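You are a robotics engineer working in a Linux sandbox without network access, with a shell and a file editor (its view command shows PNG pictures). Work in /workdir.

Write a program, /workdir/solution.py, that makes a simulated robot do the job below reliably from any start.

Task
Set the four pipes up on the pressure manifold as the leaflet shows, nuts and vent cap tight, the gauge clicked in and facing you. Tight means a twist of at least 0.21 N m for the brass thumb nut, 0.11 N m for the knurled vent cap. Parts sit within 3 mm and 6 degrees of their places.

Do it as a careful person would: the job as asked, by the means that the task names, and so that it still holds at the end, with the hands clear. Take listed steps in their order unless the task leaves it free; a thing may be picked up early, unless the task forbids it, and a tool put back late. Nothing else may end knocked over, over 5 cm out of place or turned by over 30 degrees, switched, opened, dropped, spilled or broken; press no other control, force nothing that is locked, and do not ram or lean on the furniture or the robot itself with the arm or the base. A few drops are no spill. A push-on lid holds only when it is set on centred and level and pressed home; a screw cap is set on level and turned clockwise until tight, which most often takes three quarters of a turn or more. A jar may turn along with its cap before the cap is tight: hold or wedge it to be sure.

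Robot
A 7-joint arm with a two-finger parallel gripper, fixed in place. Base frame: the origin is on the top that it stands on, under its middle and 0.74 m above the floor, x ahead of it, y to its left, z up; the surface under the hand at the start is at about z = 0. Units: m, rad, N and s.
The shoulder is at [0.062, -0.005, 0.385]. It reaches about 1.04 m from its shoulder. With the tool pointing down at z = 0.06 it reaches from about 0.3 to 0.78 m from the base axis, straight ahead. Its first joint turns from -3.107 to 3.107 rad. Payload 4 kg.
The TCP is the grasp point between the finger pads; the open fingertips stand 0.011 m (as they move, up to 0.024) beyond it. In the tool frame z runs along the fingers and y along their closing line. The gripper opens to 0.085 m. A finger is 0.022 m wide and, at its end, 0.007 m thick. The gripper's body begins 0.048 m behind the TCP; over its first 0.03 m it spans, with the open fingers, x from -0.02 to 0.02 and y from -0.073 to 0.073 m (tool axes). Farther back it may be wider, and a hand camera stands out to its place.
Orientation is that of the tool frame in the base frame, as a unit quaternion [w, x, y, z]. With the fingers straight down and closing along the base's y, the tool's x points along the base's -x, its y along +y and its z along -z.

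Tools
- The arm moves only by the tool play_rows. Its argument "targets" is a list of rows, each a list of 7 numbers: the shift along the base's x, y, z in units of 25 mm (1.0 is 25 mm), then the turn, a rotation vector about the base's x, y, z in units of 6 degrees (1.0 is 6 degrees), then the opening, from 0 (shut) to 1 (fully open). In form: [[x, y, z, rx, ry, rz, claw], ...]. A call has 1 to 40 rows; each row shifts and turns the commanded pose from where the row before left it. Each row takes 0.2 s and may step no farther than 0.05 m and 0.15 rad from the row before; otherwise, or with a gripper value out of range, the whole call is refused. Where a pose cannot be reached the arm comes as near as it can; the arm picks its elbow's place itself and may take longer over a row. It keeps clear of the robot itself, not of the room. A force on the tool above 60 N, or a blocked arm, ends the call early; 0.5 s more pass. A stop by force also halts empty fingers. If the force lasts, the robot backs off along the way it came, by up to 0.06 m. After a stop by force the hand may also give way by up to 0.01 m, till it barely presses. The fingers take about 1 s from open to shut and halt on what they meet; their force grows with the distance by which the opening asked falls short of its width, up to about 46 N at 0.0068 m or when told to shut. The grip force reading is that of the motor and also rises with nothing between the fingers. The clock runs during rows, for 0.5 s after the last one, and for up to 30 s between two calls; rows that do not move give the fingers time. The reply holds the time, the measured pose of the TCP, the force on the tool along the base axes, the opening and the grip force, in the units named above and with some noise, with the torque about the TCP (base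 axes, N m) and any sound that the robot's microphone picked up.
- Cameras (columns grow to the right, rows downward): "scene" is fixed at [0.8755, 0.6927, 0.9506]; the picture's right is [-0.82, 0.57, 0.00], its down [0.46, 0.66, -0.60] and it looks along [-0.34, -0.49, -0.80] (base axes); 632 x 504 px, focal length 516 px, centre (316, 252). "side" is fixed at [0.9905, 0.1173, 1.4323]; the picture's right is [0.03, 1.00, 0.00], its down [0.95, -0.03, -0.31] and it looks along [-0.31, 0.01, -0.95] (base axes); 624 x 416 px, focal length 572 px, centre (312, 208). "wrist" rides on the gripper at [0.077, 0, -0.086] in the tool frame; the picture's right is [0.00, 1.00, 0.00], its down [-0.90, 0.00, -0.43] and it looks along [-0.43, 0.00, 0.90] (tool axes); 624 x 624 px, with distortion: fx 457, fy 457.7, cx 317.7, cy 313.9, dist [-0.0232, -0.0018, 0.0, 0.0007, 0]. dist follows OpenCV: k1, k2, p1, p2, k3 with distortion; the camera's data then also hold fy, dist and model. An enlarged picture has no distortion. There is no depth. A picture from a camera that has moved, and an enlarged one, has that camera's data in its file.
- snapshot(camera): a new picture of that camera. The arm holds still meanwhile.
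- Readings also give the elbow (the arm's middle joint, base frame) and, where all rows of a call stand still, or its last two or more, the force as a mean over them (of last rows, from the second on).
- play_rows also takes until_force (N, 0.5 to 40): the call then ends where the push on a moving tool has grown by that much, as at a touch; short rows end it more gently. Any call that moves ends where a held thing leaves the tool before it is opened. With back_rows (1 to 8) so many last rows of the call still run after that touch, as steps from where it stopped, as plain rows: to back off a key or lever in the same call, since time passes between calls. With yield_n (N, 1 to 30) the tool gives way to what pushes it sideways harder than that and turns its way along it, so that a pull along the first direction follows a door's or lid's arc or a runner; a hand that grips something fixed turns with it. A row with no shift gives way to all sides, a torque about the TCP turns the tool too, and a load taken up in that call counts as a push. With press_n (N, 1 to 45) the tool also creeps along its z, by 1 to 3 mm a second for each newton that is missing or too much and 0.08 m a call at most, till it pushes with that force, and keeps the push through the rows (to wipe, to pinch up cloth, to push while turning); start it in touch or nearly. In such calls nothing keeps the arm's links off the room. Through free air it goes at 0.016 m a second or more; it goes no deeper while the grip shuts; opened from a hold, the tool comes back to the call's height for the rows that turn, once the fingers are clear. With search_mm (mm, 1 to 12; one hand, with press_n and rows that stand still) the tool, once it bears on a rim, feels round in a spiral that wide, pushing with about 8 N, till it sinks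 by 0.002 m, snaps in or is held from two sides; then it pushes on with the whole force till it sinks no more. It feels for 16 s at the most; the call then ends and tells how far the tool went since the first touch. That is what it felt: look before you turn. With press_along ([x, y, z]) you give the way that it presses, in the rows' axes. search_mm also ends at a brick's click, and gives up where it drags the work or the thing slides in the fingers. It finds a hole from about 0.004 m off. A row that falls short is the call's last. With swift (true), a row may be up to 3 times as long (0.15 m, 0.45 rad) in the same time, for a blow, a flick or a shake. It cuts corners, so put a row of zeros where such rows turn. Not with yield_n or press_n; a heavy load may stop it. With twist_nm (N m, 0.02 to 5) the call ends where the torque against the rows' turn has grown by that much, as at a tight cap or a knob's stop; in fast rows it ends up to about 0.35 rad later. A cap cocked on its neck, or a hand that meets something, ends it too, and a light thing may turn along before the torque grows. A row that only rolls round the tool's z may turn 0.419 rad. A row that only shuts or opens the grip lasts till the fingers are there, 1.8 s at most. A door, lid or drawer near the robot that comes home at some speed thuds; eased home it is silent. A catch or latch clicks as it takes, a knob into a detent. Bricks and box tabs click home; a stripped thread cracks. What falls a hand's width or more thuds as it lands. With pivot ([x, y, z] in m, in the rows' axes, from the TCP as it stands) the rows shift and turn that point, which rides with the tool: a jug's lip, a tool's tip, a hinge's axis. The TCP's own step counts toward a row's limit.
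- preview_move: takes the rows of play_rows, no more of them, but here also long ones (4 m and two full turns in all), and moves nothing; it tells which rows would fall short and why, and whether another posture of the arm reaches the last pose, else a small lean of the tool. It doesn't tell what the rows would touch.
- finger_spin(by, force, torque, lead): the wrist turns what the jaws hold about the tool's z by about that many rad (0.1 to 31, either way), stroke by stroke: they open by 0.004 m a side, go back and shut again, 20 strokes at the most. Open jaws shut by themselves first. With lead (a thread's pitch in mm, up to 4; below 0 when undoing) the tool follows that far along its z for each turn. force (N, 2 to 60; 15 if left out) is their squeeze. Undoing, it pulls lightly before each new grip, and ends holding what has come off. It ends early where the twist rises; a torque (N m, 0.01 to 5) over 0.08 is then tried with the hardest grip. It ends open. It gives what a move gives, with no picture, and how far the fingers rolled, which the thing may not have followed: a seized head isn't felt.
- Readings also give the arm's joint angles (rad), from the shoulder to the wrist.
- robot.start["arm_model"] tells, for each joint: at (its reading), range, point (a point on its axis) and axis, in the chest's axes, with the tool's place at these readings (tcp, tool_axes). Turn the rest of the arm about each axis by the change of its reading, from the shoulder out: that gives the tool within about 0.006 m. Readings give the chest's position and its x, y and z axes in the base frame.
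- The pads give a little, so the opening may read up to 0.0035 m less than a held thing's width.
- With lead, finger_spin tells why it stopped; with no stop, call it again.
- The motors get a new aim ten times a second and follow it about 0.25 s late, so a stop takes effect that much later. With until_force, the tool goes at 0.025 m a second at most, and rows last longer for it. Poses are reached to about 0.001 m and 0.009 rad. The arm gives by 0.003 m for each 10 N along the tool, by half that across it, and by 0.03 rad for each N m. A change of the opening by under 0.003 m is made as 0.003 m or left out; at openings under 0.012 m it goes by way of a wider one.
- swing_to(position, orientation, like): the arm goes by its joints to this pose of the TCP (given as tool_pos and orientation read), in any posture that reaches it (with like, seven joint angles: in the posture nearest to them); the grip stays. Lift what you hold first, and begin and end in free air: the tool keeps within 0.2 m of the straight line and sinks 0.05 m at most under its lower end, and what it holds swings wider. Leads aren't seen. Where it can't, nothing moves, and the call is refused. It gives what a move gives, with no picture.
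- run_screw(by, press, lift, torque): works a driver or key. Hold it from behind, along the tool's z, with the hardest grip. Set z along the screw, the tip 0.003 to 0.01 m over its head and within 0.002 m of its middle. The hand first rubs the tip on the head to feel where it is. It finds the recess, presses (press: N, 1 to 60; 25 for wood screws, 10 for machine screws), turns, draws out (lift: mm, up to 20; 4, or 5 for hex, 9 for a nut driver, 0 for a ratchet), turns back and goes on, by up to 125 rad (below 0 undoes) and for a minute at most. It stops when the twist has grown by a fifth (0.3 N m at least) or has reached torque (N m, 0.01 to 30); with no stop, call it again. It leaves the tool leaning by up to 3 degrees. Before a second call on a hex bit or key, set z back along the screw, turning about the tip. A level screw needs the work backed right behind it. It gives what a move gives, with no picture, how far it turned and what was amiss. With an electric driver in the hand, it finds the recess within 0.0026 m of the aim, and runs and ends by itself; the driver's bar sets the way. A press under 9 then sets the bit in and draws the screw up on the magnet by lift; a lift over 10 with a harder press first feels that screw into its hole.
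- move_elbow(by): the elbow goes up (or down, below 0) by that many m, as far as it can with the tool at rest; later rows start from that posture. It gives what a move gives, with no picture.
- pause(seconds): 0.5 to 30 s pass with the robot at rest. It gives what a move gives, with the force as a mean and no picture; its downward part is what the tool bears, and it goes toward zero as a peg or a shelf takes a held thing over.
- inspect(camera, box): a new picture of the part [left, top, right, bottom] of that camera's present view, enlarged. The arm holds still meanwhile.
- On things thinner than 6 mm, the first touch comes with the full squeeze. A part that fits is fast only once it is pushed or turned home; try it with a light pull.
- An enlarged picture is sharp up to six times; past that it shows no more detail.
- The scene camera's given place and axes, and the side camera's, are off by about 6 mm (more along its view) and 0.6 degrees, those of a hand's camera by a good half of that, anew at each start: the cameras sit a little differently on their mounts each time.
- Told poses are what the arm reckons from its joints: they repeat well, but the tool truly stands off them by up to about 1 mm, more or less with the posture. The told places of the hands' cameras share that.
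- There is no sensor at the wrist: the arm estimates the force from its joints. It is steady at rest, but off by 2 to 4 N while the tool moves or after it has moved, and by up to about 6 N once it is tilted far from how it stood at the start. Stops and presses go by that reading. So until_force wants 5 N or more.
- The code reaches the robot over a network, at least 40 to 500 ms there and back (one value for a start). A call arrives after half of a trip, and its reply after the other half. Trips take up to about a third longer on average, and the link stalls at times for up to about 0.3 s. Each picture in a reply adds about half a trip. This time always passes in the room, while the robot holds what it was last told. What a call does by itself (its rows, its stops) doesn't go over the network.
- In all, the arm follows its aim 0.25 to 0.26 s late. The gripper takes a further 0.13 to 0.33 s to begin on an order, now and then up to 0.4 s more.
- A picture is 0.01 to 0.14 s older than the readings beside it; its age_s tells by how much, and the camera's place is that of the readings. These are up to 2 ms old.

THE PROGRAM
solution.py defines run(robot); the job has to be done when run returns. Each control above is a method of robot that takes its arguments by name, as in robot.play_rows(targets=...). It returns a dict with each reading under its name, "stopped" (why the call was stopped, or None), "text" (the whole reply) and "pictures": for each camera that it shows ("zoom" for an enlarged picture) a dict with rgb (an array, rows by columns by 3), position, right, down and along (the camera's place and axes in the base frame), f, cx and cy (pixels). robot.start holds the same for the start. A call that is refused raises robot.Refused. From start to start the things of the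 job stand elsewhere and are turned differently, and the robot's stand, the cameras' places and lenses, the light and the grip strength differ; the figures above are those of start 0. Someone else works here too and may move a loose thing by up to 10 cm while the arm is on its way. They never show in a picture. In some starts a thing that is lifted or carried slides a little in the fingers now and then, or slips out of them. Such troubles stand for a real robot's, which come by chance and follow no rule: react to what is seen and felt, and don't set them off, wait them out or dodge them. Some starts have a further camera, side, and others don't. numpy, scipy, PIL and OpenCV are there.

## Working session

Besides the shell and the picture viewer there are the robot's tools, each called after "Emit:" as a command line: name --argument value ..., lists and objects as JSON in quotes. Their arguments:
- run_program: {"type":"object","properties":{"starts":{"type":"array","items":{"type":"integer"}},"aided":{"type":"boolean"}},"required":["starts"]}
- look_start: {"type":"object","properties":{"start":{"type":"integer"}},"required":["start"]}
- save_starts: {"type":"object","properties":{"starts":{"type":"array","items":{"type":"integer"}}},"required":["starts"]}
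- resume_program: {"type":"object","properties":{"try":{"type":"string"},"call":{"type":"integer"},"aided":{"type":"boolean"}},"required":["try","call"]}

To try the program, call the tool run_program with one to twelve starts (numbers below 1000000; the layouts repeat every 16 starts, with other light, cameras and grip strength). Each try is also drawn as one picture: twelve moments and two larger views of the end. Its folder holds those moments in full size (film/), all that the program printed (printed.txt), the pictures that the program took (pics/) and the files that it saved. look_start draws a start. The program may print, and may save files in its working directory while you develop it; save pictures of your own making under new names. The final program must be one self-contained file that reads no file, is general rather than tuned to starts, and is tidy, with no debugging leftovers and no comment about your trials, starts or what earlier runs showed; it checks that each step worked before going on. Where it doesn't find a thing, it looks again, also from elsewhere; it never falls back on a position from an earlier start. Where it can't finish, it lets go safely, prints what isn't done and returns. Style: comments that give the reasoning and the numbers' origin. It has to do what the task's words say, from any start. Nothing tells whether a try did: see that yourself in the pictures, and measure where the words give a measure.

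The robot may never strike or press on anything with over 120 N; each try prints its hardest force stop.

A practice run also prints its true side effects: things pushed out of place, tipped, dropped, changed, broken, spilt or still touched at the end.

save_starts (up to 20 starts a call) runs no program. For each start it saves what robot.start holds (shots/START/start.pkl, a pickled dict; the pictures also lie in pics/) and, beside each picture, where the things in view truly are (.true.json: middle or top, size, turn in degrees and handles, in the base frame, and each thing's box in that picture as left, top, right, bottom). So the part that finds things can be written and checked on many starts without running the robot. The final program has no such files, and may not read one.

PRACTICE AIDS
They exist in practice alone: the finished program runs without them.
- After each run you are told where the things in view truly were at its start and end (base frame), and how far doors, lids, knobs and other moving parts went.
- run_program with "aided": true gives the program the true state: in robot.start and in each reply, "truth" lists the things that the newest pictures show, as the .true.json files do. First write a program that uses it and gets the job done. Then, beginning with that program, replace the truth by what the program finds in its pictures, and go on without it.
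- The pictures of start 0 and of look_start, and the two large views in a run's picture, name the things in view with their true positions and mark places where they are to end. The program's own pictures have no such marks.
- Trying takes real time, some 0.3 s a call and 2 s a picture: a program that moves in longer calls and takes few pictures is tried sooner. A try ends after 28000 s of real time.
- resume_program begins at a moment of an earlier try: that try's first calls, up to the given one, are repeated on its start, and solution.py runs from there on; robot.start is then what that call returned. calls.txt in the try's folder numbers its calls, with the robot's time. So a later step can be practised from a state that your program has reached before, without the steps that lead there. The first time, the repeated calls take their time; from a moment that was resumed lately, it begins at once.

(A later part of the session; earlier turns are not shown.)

View /workdir/dbg/a.png

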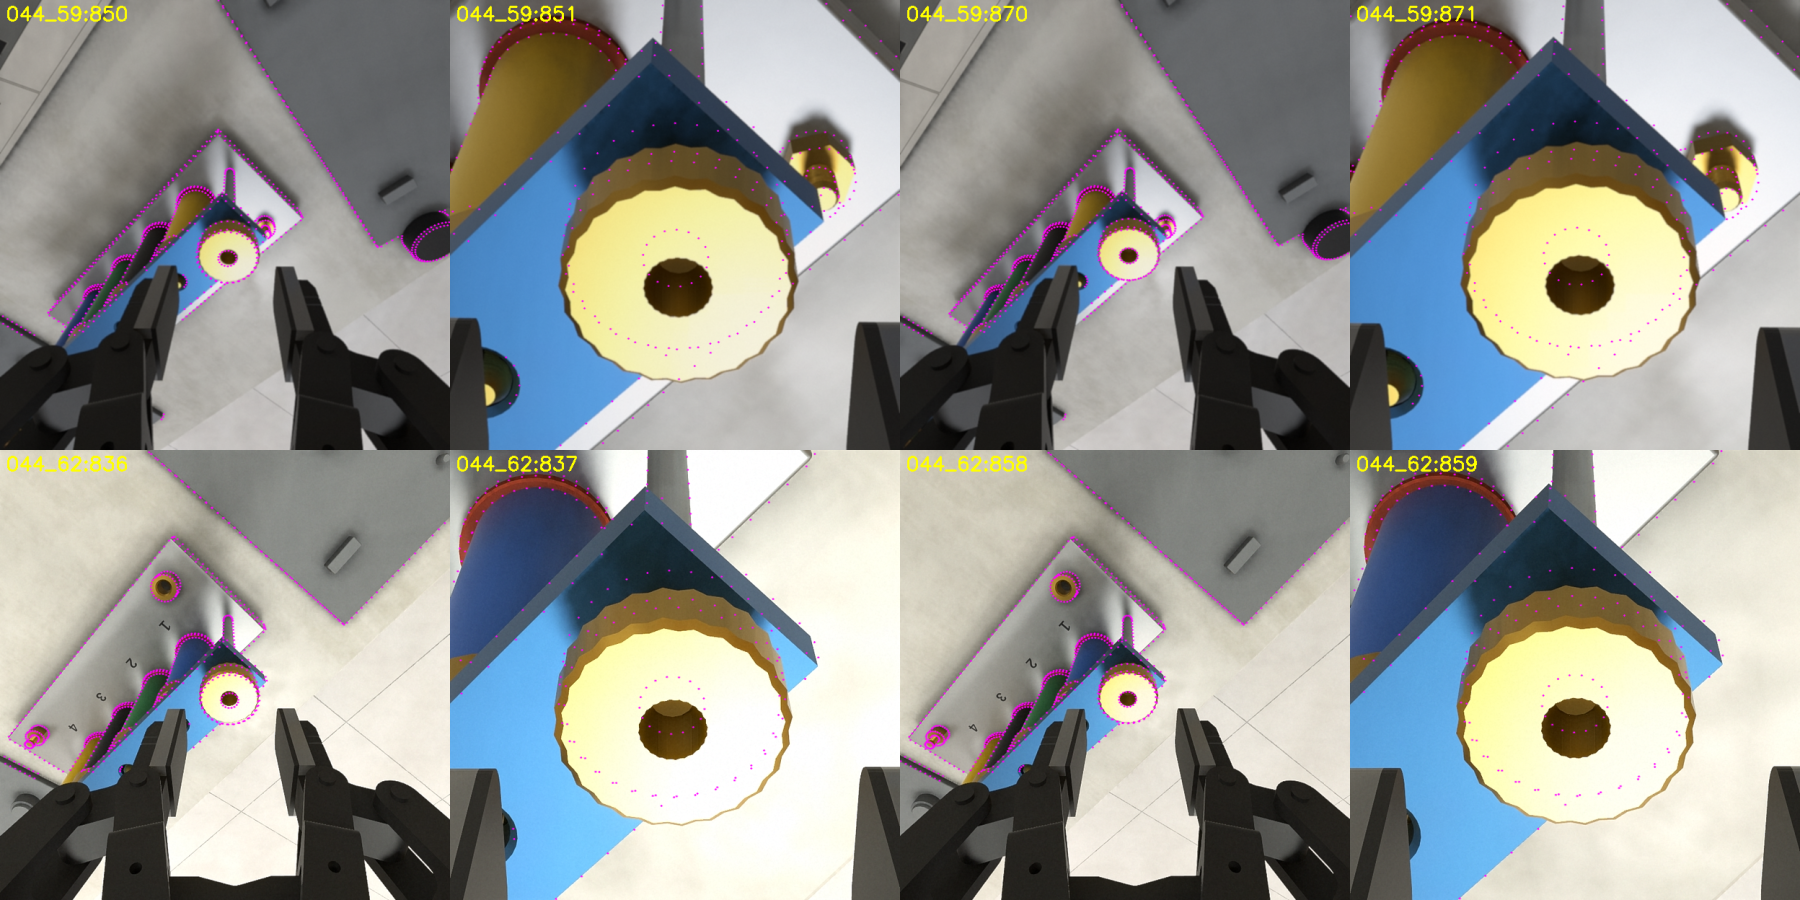

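```bash
cd /workdir && cat src/70_job.py
```

```text
# ---------------------------------------------------------------------------
# The job
# ---------------------------------------------------------------------------

# For each kind, in mm: the height of its place over the table; how far over that it
# comes to rest, to be pressed or screwed down; and how far over that it begins to enter.
Seat = collections.namedtuple("Seat", "height rest entry")
SEATS = {"gasket": Seat(20, 23, 0), "stopper": Seat(102, 0, 12), "yoke": Seat(128, 0, 26), "nut": Seat(138, 8.5, 7.5),
         "cap": Seat(29.5, 3, 8.5), "gauge": Seat(24, 1.5, 12.5), **{pipe: Seat(24, 0, 16) for pipe in PIPES}}
# For a press from above: the height of the part's top, how far past that the fingertips
# aim (the arm gives 0.3 mm for each newton), their opening, and the force that ends it.
PRESSES = {"gasket": (3.5 * MM, MM, 0.029, BUMP), "stopper": (26 * MM, 12 * MM, 0.014, 35)}
YAWS = np.radians(np.arange(0, 360, 10))


class Step:
    """A step of the leaflet: a kind of part, its place on the manifold, and the part once it is chosen."""

    def __init__(self, name, kind, at):
        self.name, self.kind, self.place = name, kind, at @ spot(0, 0, SEATS[kind].height)
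        self.part = None
        self.fastened = kind not in ("nut", "cap", "gauge")
        self.setbacks = 0

    def done(self):
        return self.part is not None and self.part.seated


def leaflet_steps(order):
    steps = [Step(f"{kind} on port {k + 1}", kind, PORTS[k])
             for row in (["gasket"] * 4, order, ["stopper"] * 4) for k, kind in enumerate(row)]
    return steps + [Step("yoke", "yoke", spot(0, 24)), Step("left nut", "nut", STUDS[0]),
                    Step("right nut, and both nuts tight", "nut", STUDS[1]),
                    Step("vent cap", "cap", VENT), Step("gauge", "gauge", SOCKET)]


class Job(Hands):
    def __init__(self, robot):
        super().__init__(robot)
        self.steps = []

    def goal(self, place):
        return self.one("manifold").at @ place

    def nearest(self, part, place):
        """Of the poses in which a part fills its place, the one most like its own."""
        return min(self.goal(place) @ symmetries(part.kind), key=lambda at: np.square(at - part.at)[:3, :3].sum())

    def offset(self, part, place):
        """How a part stands to its place: off to the side, over it, and turned."""
        twin = self.nearest(part, place)
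        way, spin = part.centre() - apply(twin, part.middle), turn_of(twin[:3, :3].T @ part.at[:3, :3])
        return np.hypot(*way[:2]), way[2], np.linalg.norm(spin if part.kind in OBLONG else spin[:2])

    def sits(self, part, place):
        """Within the task's 3 mm and 6 degrees, less what the pictures may be off by."""
        aside, over, turned = self.offset(part, place)
        return np.hypot(aside, over) < 2.5 * MM and turned < np.radians(4.5)

    def is_on(self, part, place):
        """Whether a gasket or a stopper needs only a press, or a nut or the cap only turns."""
        aside, over, turned = self.offset(part, place)
        most = {"gasket": 0.75, "stopper": 0.15, "nut": 0.15, "cap": 0.15}.get(part.kind, 0)
        highest = 11 if part.kind == "stopper" else SEATS[part.kind].rest + 3
        return aside < 4.5 * MM and -6 * MM < over < highest * MM and turned < most

    # -- Putting in -----------------------------------------------------------

    def way_to(self, place, like=None):
        """The Way in which to let go of the held part at its place; if it can be, with the hand turned as in `like`."""
        kind, goal = self.held.kind, self.goal(place)
        terrain = Terrain(self.things, goal[:3, 3])
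        # The fingertip in a gasket's bore has to stay over the port, however deep it dips.
        for more in range(-2, 5) if kind == "gasket" else (0,):
            access = Access(kind, inverse(self.held.at)[None], raised(goal, (SEATS[kind].rest + more) * MM), terrain, like=like)
            if np.isfinite(access.costs[0]):
                return access.way(0)
        self.set_aside()
        raise Trouble(f"the {kind} needs a new grip")

    def align(self, place):
        """Brings the held part just over its place. Returns the Way in which to let go of it."""
        arm, manifold, entry = self.arm, self.one("manifold"), SEATS[self.held.kind].entry * MM
        way = self.way_to(place)
        for _ in range(4):
            self.hover(way.at, entry + 0.013)
            if self.track(manifold, [self.snap()]) < 0.3:
                self.find_again(manifold)
            way = self.way_to(place, way)
            if np.linalg.norm(raised(way.tool, entry + 0.013) - arm.aim) < 0.1:
                arm.line(raised(way.tool, entry + 4 * MM))
                arm.settle(raised(way.tool, entry + 4 * MM), 0.4 * MM)
                return way
        raise Trouble(f"the {self.held.kind} won't line up with its place")

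    def put_in(self, step):
        """Lowers the held part into its place as far as it goes, and lets go."""
        way = self.align(step.place)
        self.arm.heard = ""
        if step.kind == "gasket":
            # A fingertip fills part of its bore, so it is let fall from just over the port.
            self.check(self.arm.line(way.tool))
        else:
            # A stopper that has entered its pipe may stick. Drawn out again, it would take the pipe along.
            self.lower(way.tool, 3 * MM, 9.5 * MM if step.kind == "stopper" else 2.5 * MM)
        if step.kind == "stopper":
            self.arm.line(raised(way.tool, -0.008), 0.002, until_force=18)
        step.fastened = self.click() if step.kind == "gauge" else step.kind not in THREADS
        self.let_go(way.opening)

    def click(self):
        """Presses the held gauge home, no harder than need be. Returns whether it was heard to snap in."""
        arm = self.arm
        # It takes up to 45 N. The arm gives 0.3 mm for each newton, and the stop comes
        # a row late, so the last press reaches about 50 N.
        for force, stride in ((18, MM), (30, MM), (40, 2.5 * MM)):
            if "snap" not in arm.heard and self.grips(self.held):
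                arm.line(raised(arm.tool, -0.004 - 0.4 * MM * force), stride, until_force=force)
                arm.line(arm.tool)
        return "snap" in arm.heard

    def sight(self, part, place):
        """A part under the hand, as a picture shows it on the axis of its place. None if it isn't there."""
        twin = self.nearest(part, place)
        view, others = self.snap(part.placed(twin)), self.without(part)
        loose = np.array([MM, MM, 2 * MM, 0.03, 0.03, 0.05])
        heights = np.arange(0, SEATS[part.kind].rest + 2, 3) * MM if part.kind in THREADS else [0]
        seen = max((fit(part.placed(raised(twin, z)), [view], others, loose, (3,) + FINE) for z in heights), key=lambda seen: seen.support)
        return seen if seen.support > 0.45 and likeness(seen, [view], others) > 0.4 else None

    def confirm(self, part, place):
        seen = self.sight(part, place)
        if not seen or not self.sits(seen, place):
            raise Trouble(f"the {part.kind} doesn't seem to sit in its place")

    def come_over(self, part, place, tools, opening):
        """Goes over the first of some tool poses for a part in its place.
        Returns them, corrected by where the manifold shows from there."""
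        manifold = self.one("manifold")
        before = manifold.at
        self.travel(raised(tools[0], 0.04), opening)
        self.arm.settle(raised(tools[0], 0.04), MM)
        self.track(manifold, [self.snap()])
        part.move(self.goal(place))
        return manifold.at @ inverse(before) @ tools

    def press(self, part, place, costs=0):
        """Presses a part down with both fingertips. `costs` are for the headings
        in YAWS of their closing line. Returns the heading that it took."""
        arm, goal = self.arm, self.goal(place)
        top, past, opening, force = PRESSES[part.kind]
        terrain = Terrain(self.without(part), goal[:3, 3])
        tools = np.array([pose(goal[:3, 3] + UP * (top + tip(opening)), turn(UP * (yaw + np.pi / 2)) @ DOWN) for yaw in YAWS])
        # A port leaves the fingers just 2 mm, so the rest of the room is judged with wider ones.
        best = np.argmin(costs + terrain.strain(tools) + terrain.cramp(tools, opening + 0.016))
        tool = self.come_over(part, place, tools[[best]], opening)[0]
        arm.line(raised(tool, 0.021))
        arm.settle(raised(tool, 0.021))
        arm.line(raised(tool, -past), 0.002, until_force=force)
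        # A gasket that clings to the fingertips for a moment ends the move early.
        if arm.line(raised(tool, 0.05), 0.008):
            arm.line(raised(tool, 0.05), 0.008)
        return YAWS[best]

    # -- Gaskets ----------------------------------------------------------------

    def push(self, gasket, push):
        """Takes one pad along a path that was planned for the gasket's known place."""
        arm, centre = self.arm, gasket.centre()
        self.travel(raised(push.tools[0], 0.035), push.opening)
        arm.settle(raised(push.tools[0], 0.035), MM)
        self.look_again(gasket)
        *path, end = shifted(push.tools, gasket.centre() - centre)
        self.check(arm.line(path[0], 0.004, until_force=BUMP))
        arm.settle(path[0], 0.4 * MM)
        gasket.move(push.landing)
        rows = [row for a, b in zip(path, path[1:]) for row in blend(a, b, MM)]
        self.check(arm.follow(rows + blend(path[-1], end, 0.003)))
        arm.line(raised(end, 0.03))

    def flick(self, gasket):
        """Pushes a gasket off its peg."""
        for attempt in range(5):
            ways = flicks(gasket, self.without(gasket))
            if ways:
                self.push(gasket, ways[min(attempt, len(ways) - 1)])
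            elif slope(gasket)[0] > 0.2:
                return
            else:
                self.make_room(gasket)
            self.examine(gasket)
            if not on_peg(gasket):
                return
        raise Trouble("the gasket stays on its peg")

    def hanging(self, gasket, place):
        """Measures a gasket that is round its port, from the hand over it."""
        goal, others = self.goal(place), self.without(gasket)
        view = self.snap(gasket.placed(raised(goal, 0.01)))
        guesses = [gasket.placed(goal @ pose(UP * z * MM, turn(UP * yaw) @ turn((tilt, 0, 0))))
                   for z, tilt in ((0, 0), (6, 0), (13, 0.25), (15, 0.55), (21, 0)) for yaw in YAWS[::4 if tilt else len(YAWS)]]
        guesses.sort(key=lambda guess: -likeness(guess, [view], others))
        loose = np.array([MM, MM, 5 * MM, 0.3, 0.3, 0.3])
        seen = max((fit(guess, [view], others, loose, (3,) + FINE) for guess in guesses[:4]), key=lambda seen: seen.support)
        gasket.move(seen.at)
        if seen.support < 0.55 or not self.is_on(gasket, place):
            raise Trouble("the gasket isn't round its port")

    def seat_gasket(self, gasket, place):
        """A gasket that falls onto its port mostly hangs there aslant. The fingertips, astride the
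        port, take it down, best if one meets its high side first. Where it jams, they try crosswise.
        Past 27 degrees its high side lies over the port, and a press would tip it off."""
        tried = np.zeros(len(YAWS))
        for _ in range(6):
            self.hanging(gasket, place)
            if self.sits(gasket, place):
                return
            steep = self.offset(gasket, place)[2] > np.radians(27)
            ways = steep and rightings(gasket, raised(self.goal(place), 0.021), self.without(gasket))
            if ways:
                self.push(gasket, ways[0])
            else:
                yaw = self.press(gasket, place, tried + np.sin(YAWS - heading(gasket.at[:3, 2])) ** 2)
                tried += 1.5 * np.cos(YAWS - yaw) ** 2
        raise Trouble("the gasket won't go down")

    # -- Threads ----------------------------------------------------------------

    def screw(self, step, home):
        """Turns a nut or the cap till it is tight, or if not `home`, down to a millimetre over its seat."""
        arm, part, place = self.arm, step.part, step.place
        opening, tight = width_of(part.kind) + 9 * MM, 0
        tools = stroke(part.placed(self.goal(place)), self.without(part), opening)
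        for twist in TWISTS:
            tools = self.come_over(part, place, tools, opening)
            seen = self.sight(part, place)
            if not seen:
                raise Trouble(f"the {part.kind} isn't on its thread")
            part.move(seen.at)
            over = self.offset(part, place)[1]
            # One that feels tight but looks high has to feel so a second time.
            if tight > (over > MM) if home else over < 1.6 * MM:
                return
            if over < -2.2 * MM:
                raise Trouble(f"the {part.kind} goes down past its seat")
            arm.line(raised(tools[0], 0.022))
            self.check(arm.line(tools[0], 0.004, until_force=BUMP))
            rows_a_metre = 2 * np.pi / STROKE_STEP / THREADS[part.kind]
            if home:
                tight += self.tighten(part, tools[:41], opening, twist, (over + 1.5 * MM) * rows_a_metre)
            else:
                rows = int((over - MM) * rows_a_metre)
                while rows > 1 and self.wring(part, tools[:rows + 1], opening, TWISTS[0], 2) is None:
                    rows -= len(tools) - 1
            arm.line(raised(arm.aim, 0.04), 0.008)
        raise Trouble(f"the {part.kind} turns without going down")

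    def tighten(self, part, tools, opening, twist, rows):
        """Strokes of about so many rows in all. Returns whether the part is tight: it then
        stops the hand three times running, within the 0.45 rad that the pads may give."""
        stalls, strokes = 0, max(rows, 0) / len(tools) + 2
        while stalls < 3 and (stalls or strokes > 0):
            turned = self.wring(part, tools, opening, twist, 1)
            stalls = stalls + 1 if turned is not None and turned < 0.45 else 0
            strokes -= 1
        return stalls == 3

    def wring(self, part, tools, opening, twist, pace):
        """One stroke, by `pace` of the tool poses in a row: back to the first one, grip, turn and let go.
        Returns the angle after which the twist stopped it, or None if it didn't."""
        arm, pitch = self.arm, THREADS[part.kind]

        def turned_from(tool, to):
            return (heading(tool[:3, 1]) - heading(to[:3, 1]) + 0.5) % (2 * np.pi) - 0.5

        swing, axis = turned_from(tools[0], arm.aim), pose(part.at[:3, 3])
        back = [axis @ flat_pose(0, 0, 0, yaw) @ inverse(axis) @ tools[0] for yaw in np.linspace(-swing, 0, int(abs(swing) / 0.135) + 2)]
        self.check(arm.follow(back + back[-1:]))
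        arm.settle(tools[0], 0.8 * MM)
        arm.grip(0)
        if not self.grips(part):
            arm.grip(opening)
            raise Trouble(f"the {part.kind} isn't between the fingers")
        start = arm.tool
        rows = [raised(tool, -k * STROKE_STEP / (2 * np.pi) * pitch) for k, tool in enumerate(tools)]
        stopped = arm.follow(rows[pace::pace], twist_nm=twist)
        turned = turned_from(start, arm.tool)
        arm.grip(opening)
        if stopped and "torque" not in stopped:
            self.check(stopped)
        return turned if stopped else None

    def fasten(self, step):
        """A nut that is tightened alone tips the yoke, so both are run down first."""
        alike = [other for other in self.steps if other.kind == step.kind]
        if step.kind == "nut":
            self.screw(step, home=False)
        if all(other is step or other.done() for other in alike):
            for other in alike:
                self.screw(other, home=True)
        step.fastened = True

    # -- One step, and all of them ------------------------------------------------

    def choose(self, kind):
        """The loose part of a kind that has most room round it."""
        parts = [part for part in self.all(kind) if all(part is not step.part for step in self.steps)]
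        if not parts:
            parts = [self.seek(kind, self.things)]
            self.things += parts
        tall = np.vstack([thing.corners() for thing in self.things if thing.kind in PARTS or thing.kind == "leaflet"])
        return min(parts, key=lambda part: (np.hypot(*(tall - part.centre())[:, :2].T) < 0.06).sum())

    def look_at(self, part, place):
        """Examines a part. One that was last known over its place may be anywhere on its way in."""
        goal, seat, also = self.goal(place), SEATS[part.kind], []
        if self.offset(part, place)[0] < 0.02:
            also = [part.at] + [raised(goal, z * MM) for z in np.arange(0, seat.rest + seat.entry + 1, 4)]
            part.move(raised(goal, seat.rest * MM / 2))
        self.examine(part, also)

    def assemble(self, step):
        """Does one step, going on from wherever an earlier try has left its part."""
        kind, place = step.kind, step.place
        # A part that fails again in the same grip may not sit in the fingers as it seems to.
        if self.held and (self.held is not step.part or step.setbacks % 2 == 0):
            self.set_aside()
        part = step.part = step.part or self.choose(kind)
        if not self.held:
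            self.look_at(part, place)
            if step.fastened and self.sits(part, place):
                return
            if not self.is_on(part, place):
                if kind == "gasket" and on_peg(part) and not bears(self.one("manifold"), part):
                    self.flick(part)
                self.fetch(part, raised(self.goal(place), SEATS[kind].rest * MM))
        if self.held:
            self.put_in(step)
        elif kind == "stopper":
            self.press(part, place)
        if kind == "gasket":
            return self.seat_gasket(part, place)
        if kind in THREADS:
            self.fasten(step)
        if not step.fastened:
            raise Trouble(f"the {kind} doesn't click in")
        self.confirm(part, place)

    def review(self):
        """Looks the manifold over. A part that has left its place has to be put in anew."""
        manifold = self.one("manifold")
        wide, _ = self.views_of(manifold, 2, 0.33, False)
        if self.track(manifold, wide, (30, 20, 12, 8, 4, 2.5)) < 0.25:
            return self.find_again(manifold)
        for step in reversed(self.steps):
            # A gasket can't leave its port, nor another part before what lies over it.
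            if step.done() and step.kind != "gasket":
                part, others = step.part, self.without(step.part)
                covered = np.isfinite(first_met([other for other in others if other.seated], part.centre(), UP[None])[0][0])
                part.seated = covered or likeness(part, wide, others, unseen=1) > 0.15

    def work(self):
        """Does the steps in their order, and looks the work over after each setback and at the end."""
        unsure = False
        while unsure or self.undone():
            step = (self.undone() or self.steps[-1:])[0]
            try:
                if unsure and not self.held:
                    self.review()
                    unsure = False
                else:
                    self.assemble(step)
                    step.part.move(self.nearest(step.part, step.place))
                    step.part.seated = True
                    unsure = unsure or not self.undone()
            except Trouble as trouble:
                step.setbacks += 5 if isinstance(trouble, Lost) else 1
                if step.setbacks > 9:
                    raise
                print(f"{step.name}: {trouble}; trying again.")
                self.recover()
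                unsure = any(other.done() for other in self.steps)

    def undone(self):
        return [step for step in self.steps if not step.done()]

    def prepare(self):
        """Finds the things and reads the leaflet."""
        for last in (False, False, True):
            try:
                self.survey()
                self.steps = leaflet_steps(self.read_leaflet())
                return
            except Trouble as trouble:
                if last:
                    raise
                print(f"Looking round: {trouble}; trying again.")
                self.recover()

    def withdraw(self):
        """Puts down whatever the hand holds, and takes it well clear."""
        for _ in range(3):
            try:
                if self.held:
                    self.set_aside()
            except Trouble:
                self.recover()
        # Where no clearing can be reached, the part is left on whatever is under it.
        if self.held and self.arm.line(raised(self.arm.aim, -self.arm.aim[2, 3]), 0.005, until_force=LANDED):
            self.let_go(min(self.arm.width + 0.014, FULL_OPEN))
        self.arm.line(raised(self.arm.aim, max(SURVEY_HEIGHT - self.arm.aim[2, 3], 0)))


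def run(robot):
    job = Job(robot)
    try:
        job.prepare()
        job.work()
        print("The manifold is set up.")
    except Trouble as trouble:
        undone = [step.name for step in job.undone()] if job.steps else ["every step"]
        print(f"Giving up: {trouble}. Not done: {'; '.join(undone + ['the last look'])}.")
    job.withdraw()
```

```bash
cd /workdir && cat src/30_view.py src/35_fit.py && cat dev/viz.py
```

```text
# ---------------------------------------------------------------------------
# Pictures
# ---------------------------------------------------------------------------

# Each hue is a sector in the plane of log(R/G) and log(B/G): its middle and
# half width (degrees), and how far from grey it begins. The pipes' walls
# mirror the table and go pale, hence the low figures for green and blue.
HUES = {"gold": (280, 15, 0.2), "red": (350, 24, 0.2), "green": (210, 22, 0.09), "blue": (132, 24, 0.13)}
# Grey things are told by the brightness under which they lie; the table is 1.
SHADES = {"black": 0.44, "grey": 0.72}


def sample(image, at):
    """An image's values at pixel places, 0 outside it. Images of bytes stand for 0 to 1."""
    values = ndimage.map_coordinates(image, [at[..., 1], at[..., 0]], np.float32, order=1)
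    return values / 255 if image.dtype == np.uint8 else values


class View:
    """One undistorted picture from the wrist camera."""

    def __init__(self, picture, tool, width, white=None):
        self.told = pose(picture["position"], Rotation.from_matrix(
            np.c_[picture["right"], picture["down"], picture["along"]]).as_matrix())
        self.tool, self.width = tool, width
        self.f = picture["f"]
        self.centre = np.array([picture["cx"], picture["cy"]]) - 0.5
        self.rgb = picture["rgb"]
        self.size = np.array(self.rgb.shape[1::-1])
        grey = self.rgb[::4, ::4].reshape(-1, 3).astype(np.float32)
        grey = grey[np.ptp(grey, axis=1) <= 0.2 * grey.max(axis=1) + 8]
        self.white = np.median(grey[grey.sum(1) >= np.percentile(grey.sum(1), 60)], axis=0) if white is None else white
        self.maps = {}
        self.mount(np.eye(4), 0.03)

    def mount(self, correction, margin=0.012):
        """Corrects the camera's told place, and masks the hand with a margin (rad)."""
        self.camera = self.told @ correction
        self.eye, self.back = self.camera[:3, 3], inverse(self.camera)
        self.free = np.full(self.size[::-1], 255, np.uint8)
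        for solid in hand_solids(self.width):
            self.hide(apply(self.tool, solid.corners()), margin * self.f)

    def project(self, points):
        local = apply(self.back, points)
        return self.centre + self.f * local[..., :2] / np.maximum(local[..., 2:], 0.005)

    def rays(self, pixels):
        return unit(np.c_[(pixels - self.centre) / self.f, np.ones(len(pixels))]) @ self.camera[:3, :3].T

    def hide(self, corners, margin):
        """Marks the picture of a convex body as telling nothing."""
        hull = cv2.convexHull(np.round(self.project(corners)).clip(-9000, 9000).astype(np.int32))
        cv2.fillConvexPoly(self.free, hull, 0)
        cv2.polylines(self.free, [hull], True, 0, 1 + 2 * int(margin))

    def sees(self, points):
        return sample(self.free, self.project(points)) > 0.5

    @functools.lru_cache(6)
    def light(self):
        """The picture with its grain smoothed and the table's colour as 1."""
        return cv2.GaussianBlur(self.rgb.astype(np.float32) / self.white, (0, 0), 0.6)

    def colour(self, name):
        """How surely each pixel has that colour."""
        if name not in self.maps:
            red, green, blue = cv2.split(self.light())
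            strength, hue = cv2.cartToPolar(*(np.log((c + 0.06) / (green + 0.06)) for c in (red, blue)), angleInDegrees=True)
            if name in HUES:
                middle, half, least = HUES[name]
                sure = ramp(strength, least, 2 * least) * ramp(180 - np.abs(np.abs(hue - middle) - 180), half + 8, half)
            else:
                sure = ramp((red + green + blue) / 3, SHADES[name] + 0.05, SHADES[name] - 0.05) * ramp(strength, 0.3, 0.2)
            self.maps[name] = np.uint8(255 * sure)
        return self.maps[name]
# ---------------------------------------------------------------------------
# Fitting a thing's outline to pictures
# ---------------------------------------------------------------------------

def outline_in(view, thing, others):
    """The visible points on the edges of the thing's coloured solids: their
    places, pixels, normals in the picture and weights. Last comes, for points
    of the silhouette, the colour that ends there; their normals point outward."""
    eye = apply(inverse(thing.at), view.eye)
    edges = [(k, *solid.edges(eye)) for k, solid in enumerate(thing.solids) if solid.colour]
    owner = np.concatenate([np.full(len(p), k) for k, p, _ in edges])
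    points = apply(thing.at, np.vstack([p for _, p, _ in edges]))
    ways = np.vstack([w for _, _, w in edges]) @ thing.at[:3, :3].T
    seen = view.sees(points)
    owner, points, ways = owner[seen], points[seen], ways[seen]
    pixels, distance = view.project(points), np.linalg.norm(points - view.eye, axis=1)
    tangents = (view.project(points + 1e-4 * ways) - pixels) * (distance / view.f / 1e-4)[:, None]
    normals = unit(tangents[:, ::-1] * (1, -1))
    # One ray to each side of a point tells whether it is hidden, and what lies beside it.
    aside = normals * (0.15 * MM * view.f / distance)[:, None]
    rays = view.rays(np.r_[pixels - aside, pixels + aside])
    depth, colour = (a.reshape(2, -1) for a in first_met([thing, *others], view.eye, rays))
    own = colours_of(thing.solids)[owner]
    inside = (colour == own) & (depth < distance + 8 * MM)
    keep = (depth.max(axis=0) > distance - MM) & inside.any(axis=0)
    normals = normals * np.where(inside[0], 1, -1)[:, None]
    ending = np.where((colour[0] != colour[1]) & (colour != "hole").all(axis=0), own, "")
    return points[keep], pixels[keep], normals[keep], np.linalg.norm(tangents, axis=1)[keep], ending[keep]


def edge_misses(view, thing, others, reach):
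    """Looks across the thing's edges, up to `reach` metres either way, for the
    real ones. From afar only the end of a colour is unmistakable; within 2 mm
    any step in the picture serves, and is sharper. Gives the edges' points, the
    direction in which each would have to move, by how much, and a weight."""
    points, pixels, normals, weights, ending = outline_in(view, thing, others)
    depth = apply(view.back, points)[:, 2]
    span = max(reach * view.f / np.linalg.norm(thing.centre() - view.eye), 1.5)
    step = max(span / 12, 0.5)
    offsets = step * np.arange(-int(1.3 * span / step) - 3, int(1.3 * span / step) + 4)
    at = pixels[:, None] + normals[:, None] * offsets[:, None]
    slope = np.zeros(at.shape[:2])
    if reach > 2 * MM:
        for colour in thing.colours:
            sure = sample(view.colour(colour), at[ending == colour])
            slope[ending == colour] = -0.3 * ndimage.gaussian_filter1d(sure, 1.5, order=1, mode="nearest")
    else:
        light = np.array([sample(view.light()[..., k], at) for k in range(3)])
        slope = np.sqrt((ndimage.gaussian_filter1d(light, 1.0, order=1, mode="nearest") ** 2).mean(axis=0))
    peak = (slope[:, 1:-1] >= slope[:, :-2]) & (slope[:, 1:-1] > slope[:, 2:]) & (slope[:, 1:-1] > 0)
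    merit = peak * np.sqrt(np.abs(slope[:, 1:-1])) * np.exp(-0.5 * (offsets[1:-1] / span) ** 2)
    best = merit.argmax(axis=1) + 1
    a, b, c = (slope[np.arange(len(best)), best + k] for k in (-1, 0, 1))
    misses = offsets[best] + step * np.clip(0.5 * (c - a) / np.maximum(2 * b - a - c, 1e-6), -1, 1)
    clear = sample(view.free, at[:, ::3]).min(axis=1, initial=1) > 0.5
    weights = weights * clear * peak.any(axis=1) * ramp(b, 0.006, 0.035)
    slant = (normals * (pixels - view.centre)).sum(axis=1) / view.f
    ways = np.c_[normals, -slant] @ view.camera[:3, :3].T
    return points, ways, misses * depth / view.f, weights


def solve_robustly(rows, misses, weights, scale, prior, stiffness):
    """Least squares that gives up on misses well over `scale`, and is drawn to
    `prior`. Edge errors are about 0.3 mm and shared by some six neighbours."""
    change = np.zeros(rows.shape[1])
    for k in range(4):
        weight = weights / (1 + ((misses - rows @ change) / (scale * (2 if k == 0 else 1))) ** 2) ** 2
        weighted = rows.T * weight / (6 * (0.3 * MM) ** 2)
        change = np.linalg.solve(weighted @ rows + np.diag(stiffness), weighted @ misses + stiffness * prior)
    return change


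# How far (m and rad) a fit may be expected to move a thing from the first guess.
FREE = np.array([0.02, 0.02, 0.01, 0.5, 0.5, 0.5])
LEVEL = np.array([0.02, 0.02, 0.01, 1e-4, 1e-4, 0.5])
STANDING = np.array([0.02, 0.02, 1e-5, 1e-4, 1e-4, 0.5])


def fit(thing, views, others=(), loose=FREE, reaches=(6, 4, 2.5, 1.8, 1.2, 1), axes=np.eye(3)):
    """The thing moved so that its outline lies on the pictures' edges. `loose`
    is given along `axes`. The arm's errors differ from view to view, so each of
    several views may slip by some 0.4 mm. The result's `support` is the share
    of the outline that found an edge close by."""
    first, slips = thing, np.zeros((len(views), 3))
    stiffness = np.r_[loose, np.full(slips.size, 0.4 * MM if len(views) > 1 else 1e-6)] ** -2.0
    for reach in np.array(reaches) * MM:
        found = [edge_misses(view, thing.placed(shifted(thing.at, slip)), others, reach) for view, slip in zip(views, slips)]
        points, ways, misses, weights = (np.concatenate(a) for a in zip(*found))
        centre = thing.centre()
        rows = np.c_[ways @ axes, np.cross(points - centre, ways) @ axes, block_diag(*(each[1] for each in found))]
        gone = np.r_[(centre - first.centre()) @ axes, turn_of(thing.at[:3, :3] @ first.at[:3, :3].T) @ axes, slips.ravel()]
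        change = solve_robustly(rows, misses, weights, 0.5 * reach, -gone, stiffness)
        spin = turn(axes @ change[3:6])
        thing = thing.placed(pose(centre + axes @ change[:3] - spin @ centre, spin) @ thing.at)
        slips += change[6:].reshape(-1, 3)
    close = np.exp(-0.5 * ((misses - rows @ change) / (0.5 * reach)) ** 2)
    thing.support = (np.minimum(4 * weights, 1) * close).sum() / max(len(weights), 10)
    return thing


def likeness(thing, views, others=(), unseen=0.0):
    """How well the thing's colours fill its silhouettes and end there, up to 1.
    What the others account for already counts little."""
    gain = area = 0
    cell = max(thing.radius / 30, 1.3 * MM)
    for view in views:
        corners = view.project(thing.corners())
        step = cell * view.f / max(apply(view.back, thing.centre())[2], 0.05)
        low, high = np.maximum(corners.min(axis=0) - 4 * step, 0), np.minimum(corners.max(axis=0) + 4 * step, view.size)
        if (high - low).min() < 4 * step:
            continue
        pixels = np.stack(np.meshgrid(*(np.arange(a, b, step) for a, b in zip(low, high))), -1)
        rays = view.rays(pixels.reshape(-1, 2))
        depth, colour, foreign, foreign_colour = (a.reshape(pixels.shape[:2]) for some in ([thing], others)
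                                                  for a in first_met(some, view.eye, rays))
        body, free = np.isfinite(depth), sample(view.free, pixels) > 0.5
        # Faces seen at a graze mirror their surroundings, and rims are blurred.
        facing = np.maximum(cell / np.hypot(cell, np.hypot(*np.gradient(np.minimum(depth, 9)))), 0.2)
        for name in thing.colours:
            sure = sample(view.colour(name), pixels)
            inside = (colour == name) & free & (depth < foreign + 2 * MM)
            ring = ndimage.binary_dilation(inside, iterations=3) & ~ndimage.binary_dilation(body | np.isfinite(foreign))
            gain += (np.minimum(2 * sure - 1, np.where(foreign_colour == name, 0.3, 1)) * facing)[inside].sum()
            gain -= sure[ring & free].sum() * (0.7 if name in HUES else 0.3)
            area += facing[inside].sum()
        if thing.kind == "gauge":
            gain -= (sample(view.colour("black"), pixels) * facing)[(colour == "dial") & free & (depth < foreign)].sum() / 2
    return gain / area if area * cell ** 2 > 1e-4 else unseen


def calibrate(views, manifold, correction, reaches):
    """Solves for the manifold's pose and for where the camera truly sits on the
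    hand, which is told only to about 4 mm and 0.4 degrees. The two come apart
    because the views are taken with the hand turned differently."""
    loose = np.r_[0.02, 0.02, 0.7 * MM, 1e-4, 1e-4, 0.5, [4 * MM] * 3, [0.007] * 3]
    for reach in np.array(reaches) * MM:
        rows, misses, weights = [], [], []
        for view in views:
            view.mount(correction)
            points, ways, miss, weight = edge_misses(view, manifold, (), reach)
            lens = -np.c_[ways @ view.camera[:3, :3], np.cross(points - view.eye, ways) @ view.camera[:3, :3]]
            rows.append(np.c_[ways, np.cross(points - manifold.at[:3, 3], ways), lens])
            misses.append(miss)
            weights.append(weight)
        gone = np.r_[0, 0, manifold.at[2, 3], 0, 0, 0, correction[:3, 3], turn_of(correction[:3, :3])]
        change = solve_robustly(np.vstack(rows), np.concatenate(misses), np.concatenate(weights),
                                0.5 * reach, -gone, loose ** -2.0)
        manifold = manifold.placed(pose(manifold.at[:3, 3] + change[:3], turn(UP * change[5]) @ manifold.at[:3, :3]))
        correction = correction @ pose(change[6:9], turn(change[9:]))
    return manifold, correction
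import sys; sys.path[:0]=['/workdir','/workdir/dev']
from lib import *
from mont import mont
def draw(view,things,others=(),scale=1,crop=None):
    im=cv2.resize(view.rgb[:,:,::-1],None,fx=scale,fy=scale,interpolation=cv2.INTER_CUBIC)
    for t in things:
        try: p,px,n,w,c=outline_in(view,t,[o for o in others if o is not t])
        except Exception as e: continue
        for u in px: cv2.circle(im,tuple(np.round(((u+0.5)*scale-0.5)*16).astype(int)),12,(255,0,255),-1,cv2.LINE_AA,4)
    if crop is not None:
        u=(view.project(crop[0][None])[0]*scale).astype(int); r=int(crop[1]*view.f/apply(view.back,crop[0])[2]*scale)
        im=np.pad(im,((2*r,2*r),(2*r,2*r),(0,0))); u=np.clip(u,-r,im.shape[0]-3*r)
        im=im[u[1]+r:u[1]+3*r,u[0]+r:u[0]+3*r]
    return im
def warp(v,img,o,ex,ey,shape):
    lens=np.array([[v.f,0,v.centre[0]],[0,v.f,v.centre[1]],[0,0,1]])@v.back[:3]
    G=np.r_[np.c_[ex,ey,o],[[0,0,1]]]
    return cv2.warpPerspective(img,lens@G,shape,flags=cv2.INTER_LINEAR|cv2.WARP_INVERSE_MAP)
def ortho(V,T,w,h,c=0.0005,grid=0.02):
    """mean of views on the xy plane of T, centred; x right, y up"""
    sh=(int(w/c),int(h/c)); o=apply(T,np.array([-w/2,h/2,0])); S=0;N=0
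    for v in V:
        f=warp(v,v.free,o,T[:3,0]*c,-T[:3,1]*c,sh)[...,None]/255.; S=S+warp(v,v.rgb,o,T[:3,0]*c,-T[:3,1]*c,sh)*f; N=N+f
    im=np.ascontiguousarray(np.clip(S/(N+1e-6)*1.1,0,255)[:,:,::-1].astype(np.uint8))
    for k in range(-20,21):
        for j in range(-20,21):
            cv2.circle(im,(int(round((w/2+k*grid)/c)),int(round((h/2+j*grid)/c))),2 if k%5==0 and j%5==0 else 1,(0,0,255) if k==0 or j==0 else (0,255,0),-1)
    return im
import pickle
def load(run):
    D=pickle.load(open('/workdir/runs/%s/log.pkl'%run,'rb')); V=[]
    for l in D['log']:
        v=View(l['pic'],l['tool'],l['w'],l['white']); v.mount(D['corr'],0.014); v.tag=l['tag']; V.append(v)
    return V,[Thing(k,a) for k,a in D['things']],D
import json,glob
from PIL import Image
def logged(run):
    D=pickle.load(open('/workdir/runs/%s/log.pkl'%run,'rb')); F=sorted(glob.glob('/workdir/runs/%s/pics/*_zoom.json'%run),key=lambda f:int(f.split('/')[-1].split('_')[0]))
    n=len(D['log']); eye=(D['log'][-1]['tool']@LENS)[:3,3]; eye0=(D['log'][0]['tool']@LENS)[:3,3]
    pos=lambda f:np.array(json.load(open(f))['position'])
    off=min(range(len(F)-n+1),key=lambda o:np.linalg.norm(pos(F[o+n-1])-eye)+np.linalg.norm(pos(F[o])-eye0))
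    for l,f in zip(D['log'],F[off:]): l['file']=f[:-5]
    return {l['call']:l for l in D['log']},D['states']
def things_of(st):
    K=[]
    for k,a,s in st['things']: t=Thing(k,np.array(a)); t.seated=s; K.append(t)
    return K
def view_of(run,l):
    f=l['file']; p=json.load(open(f+'.json')); p['rgb']=np.array(Image.open(f+'.png').convert('RGB'))
    v=View(p,l['tool'],l['w'],l['white']); v.mount(l['corr'],0.014)
    K=things_of(l['state']); h=l['state']['held']
    return v,K,h and Thing(h[0],l['tool']@h[1])
```

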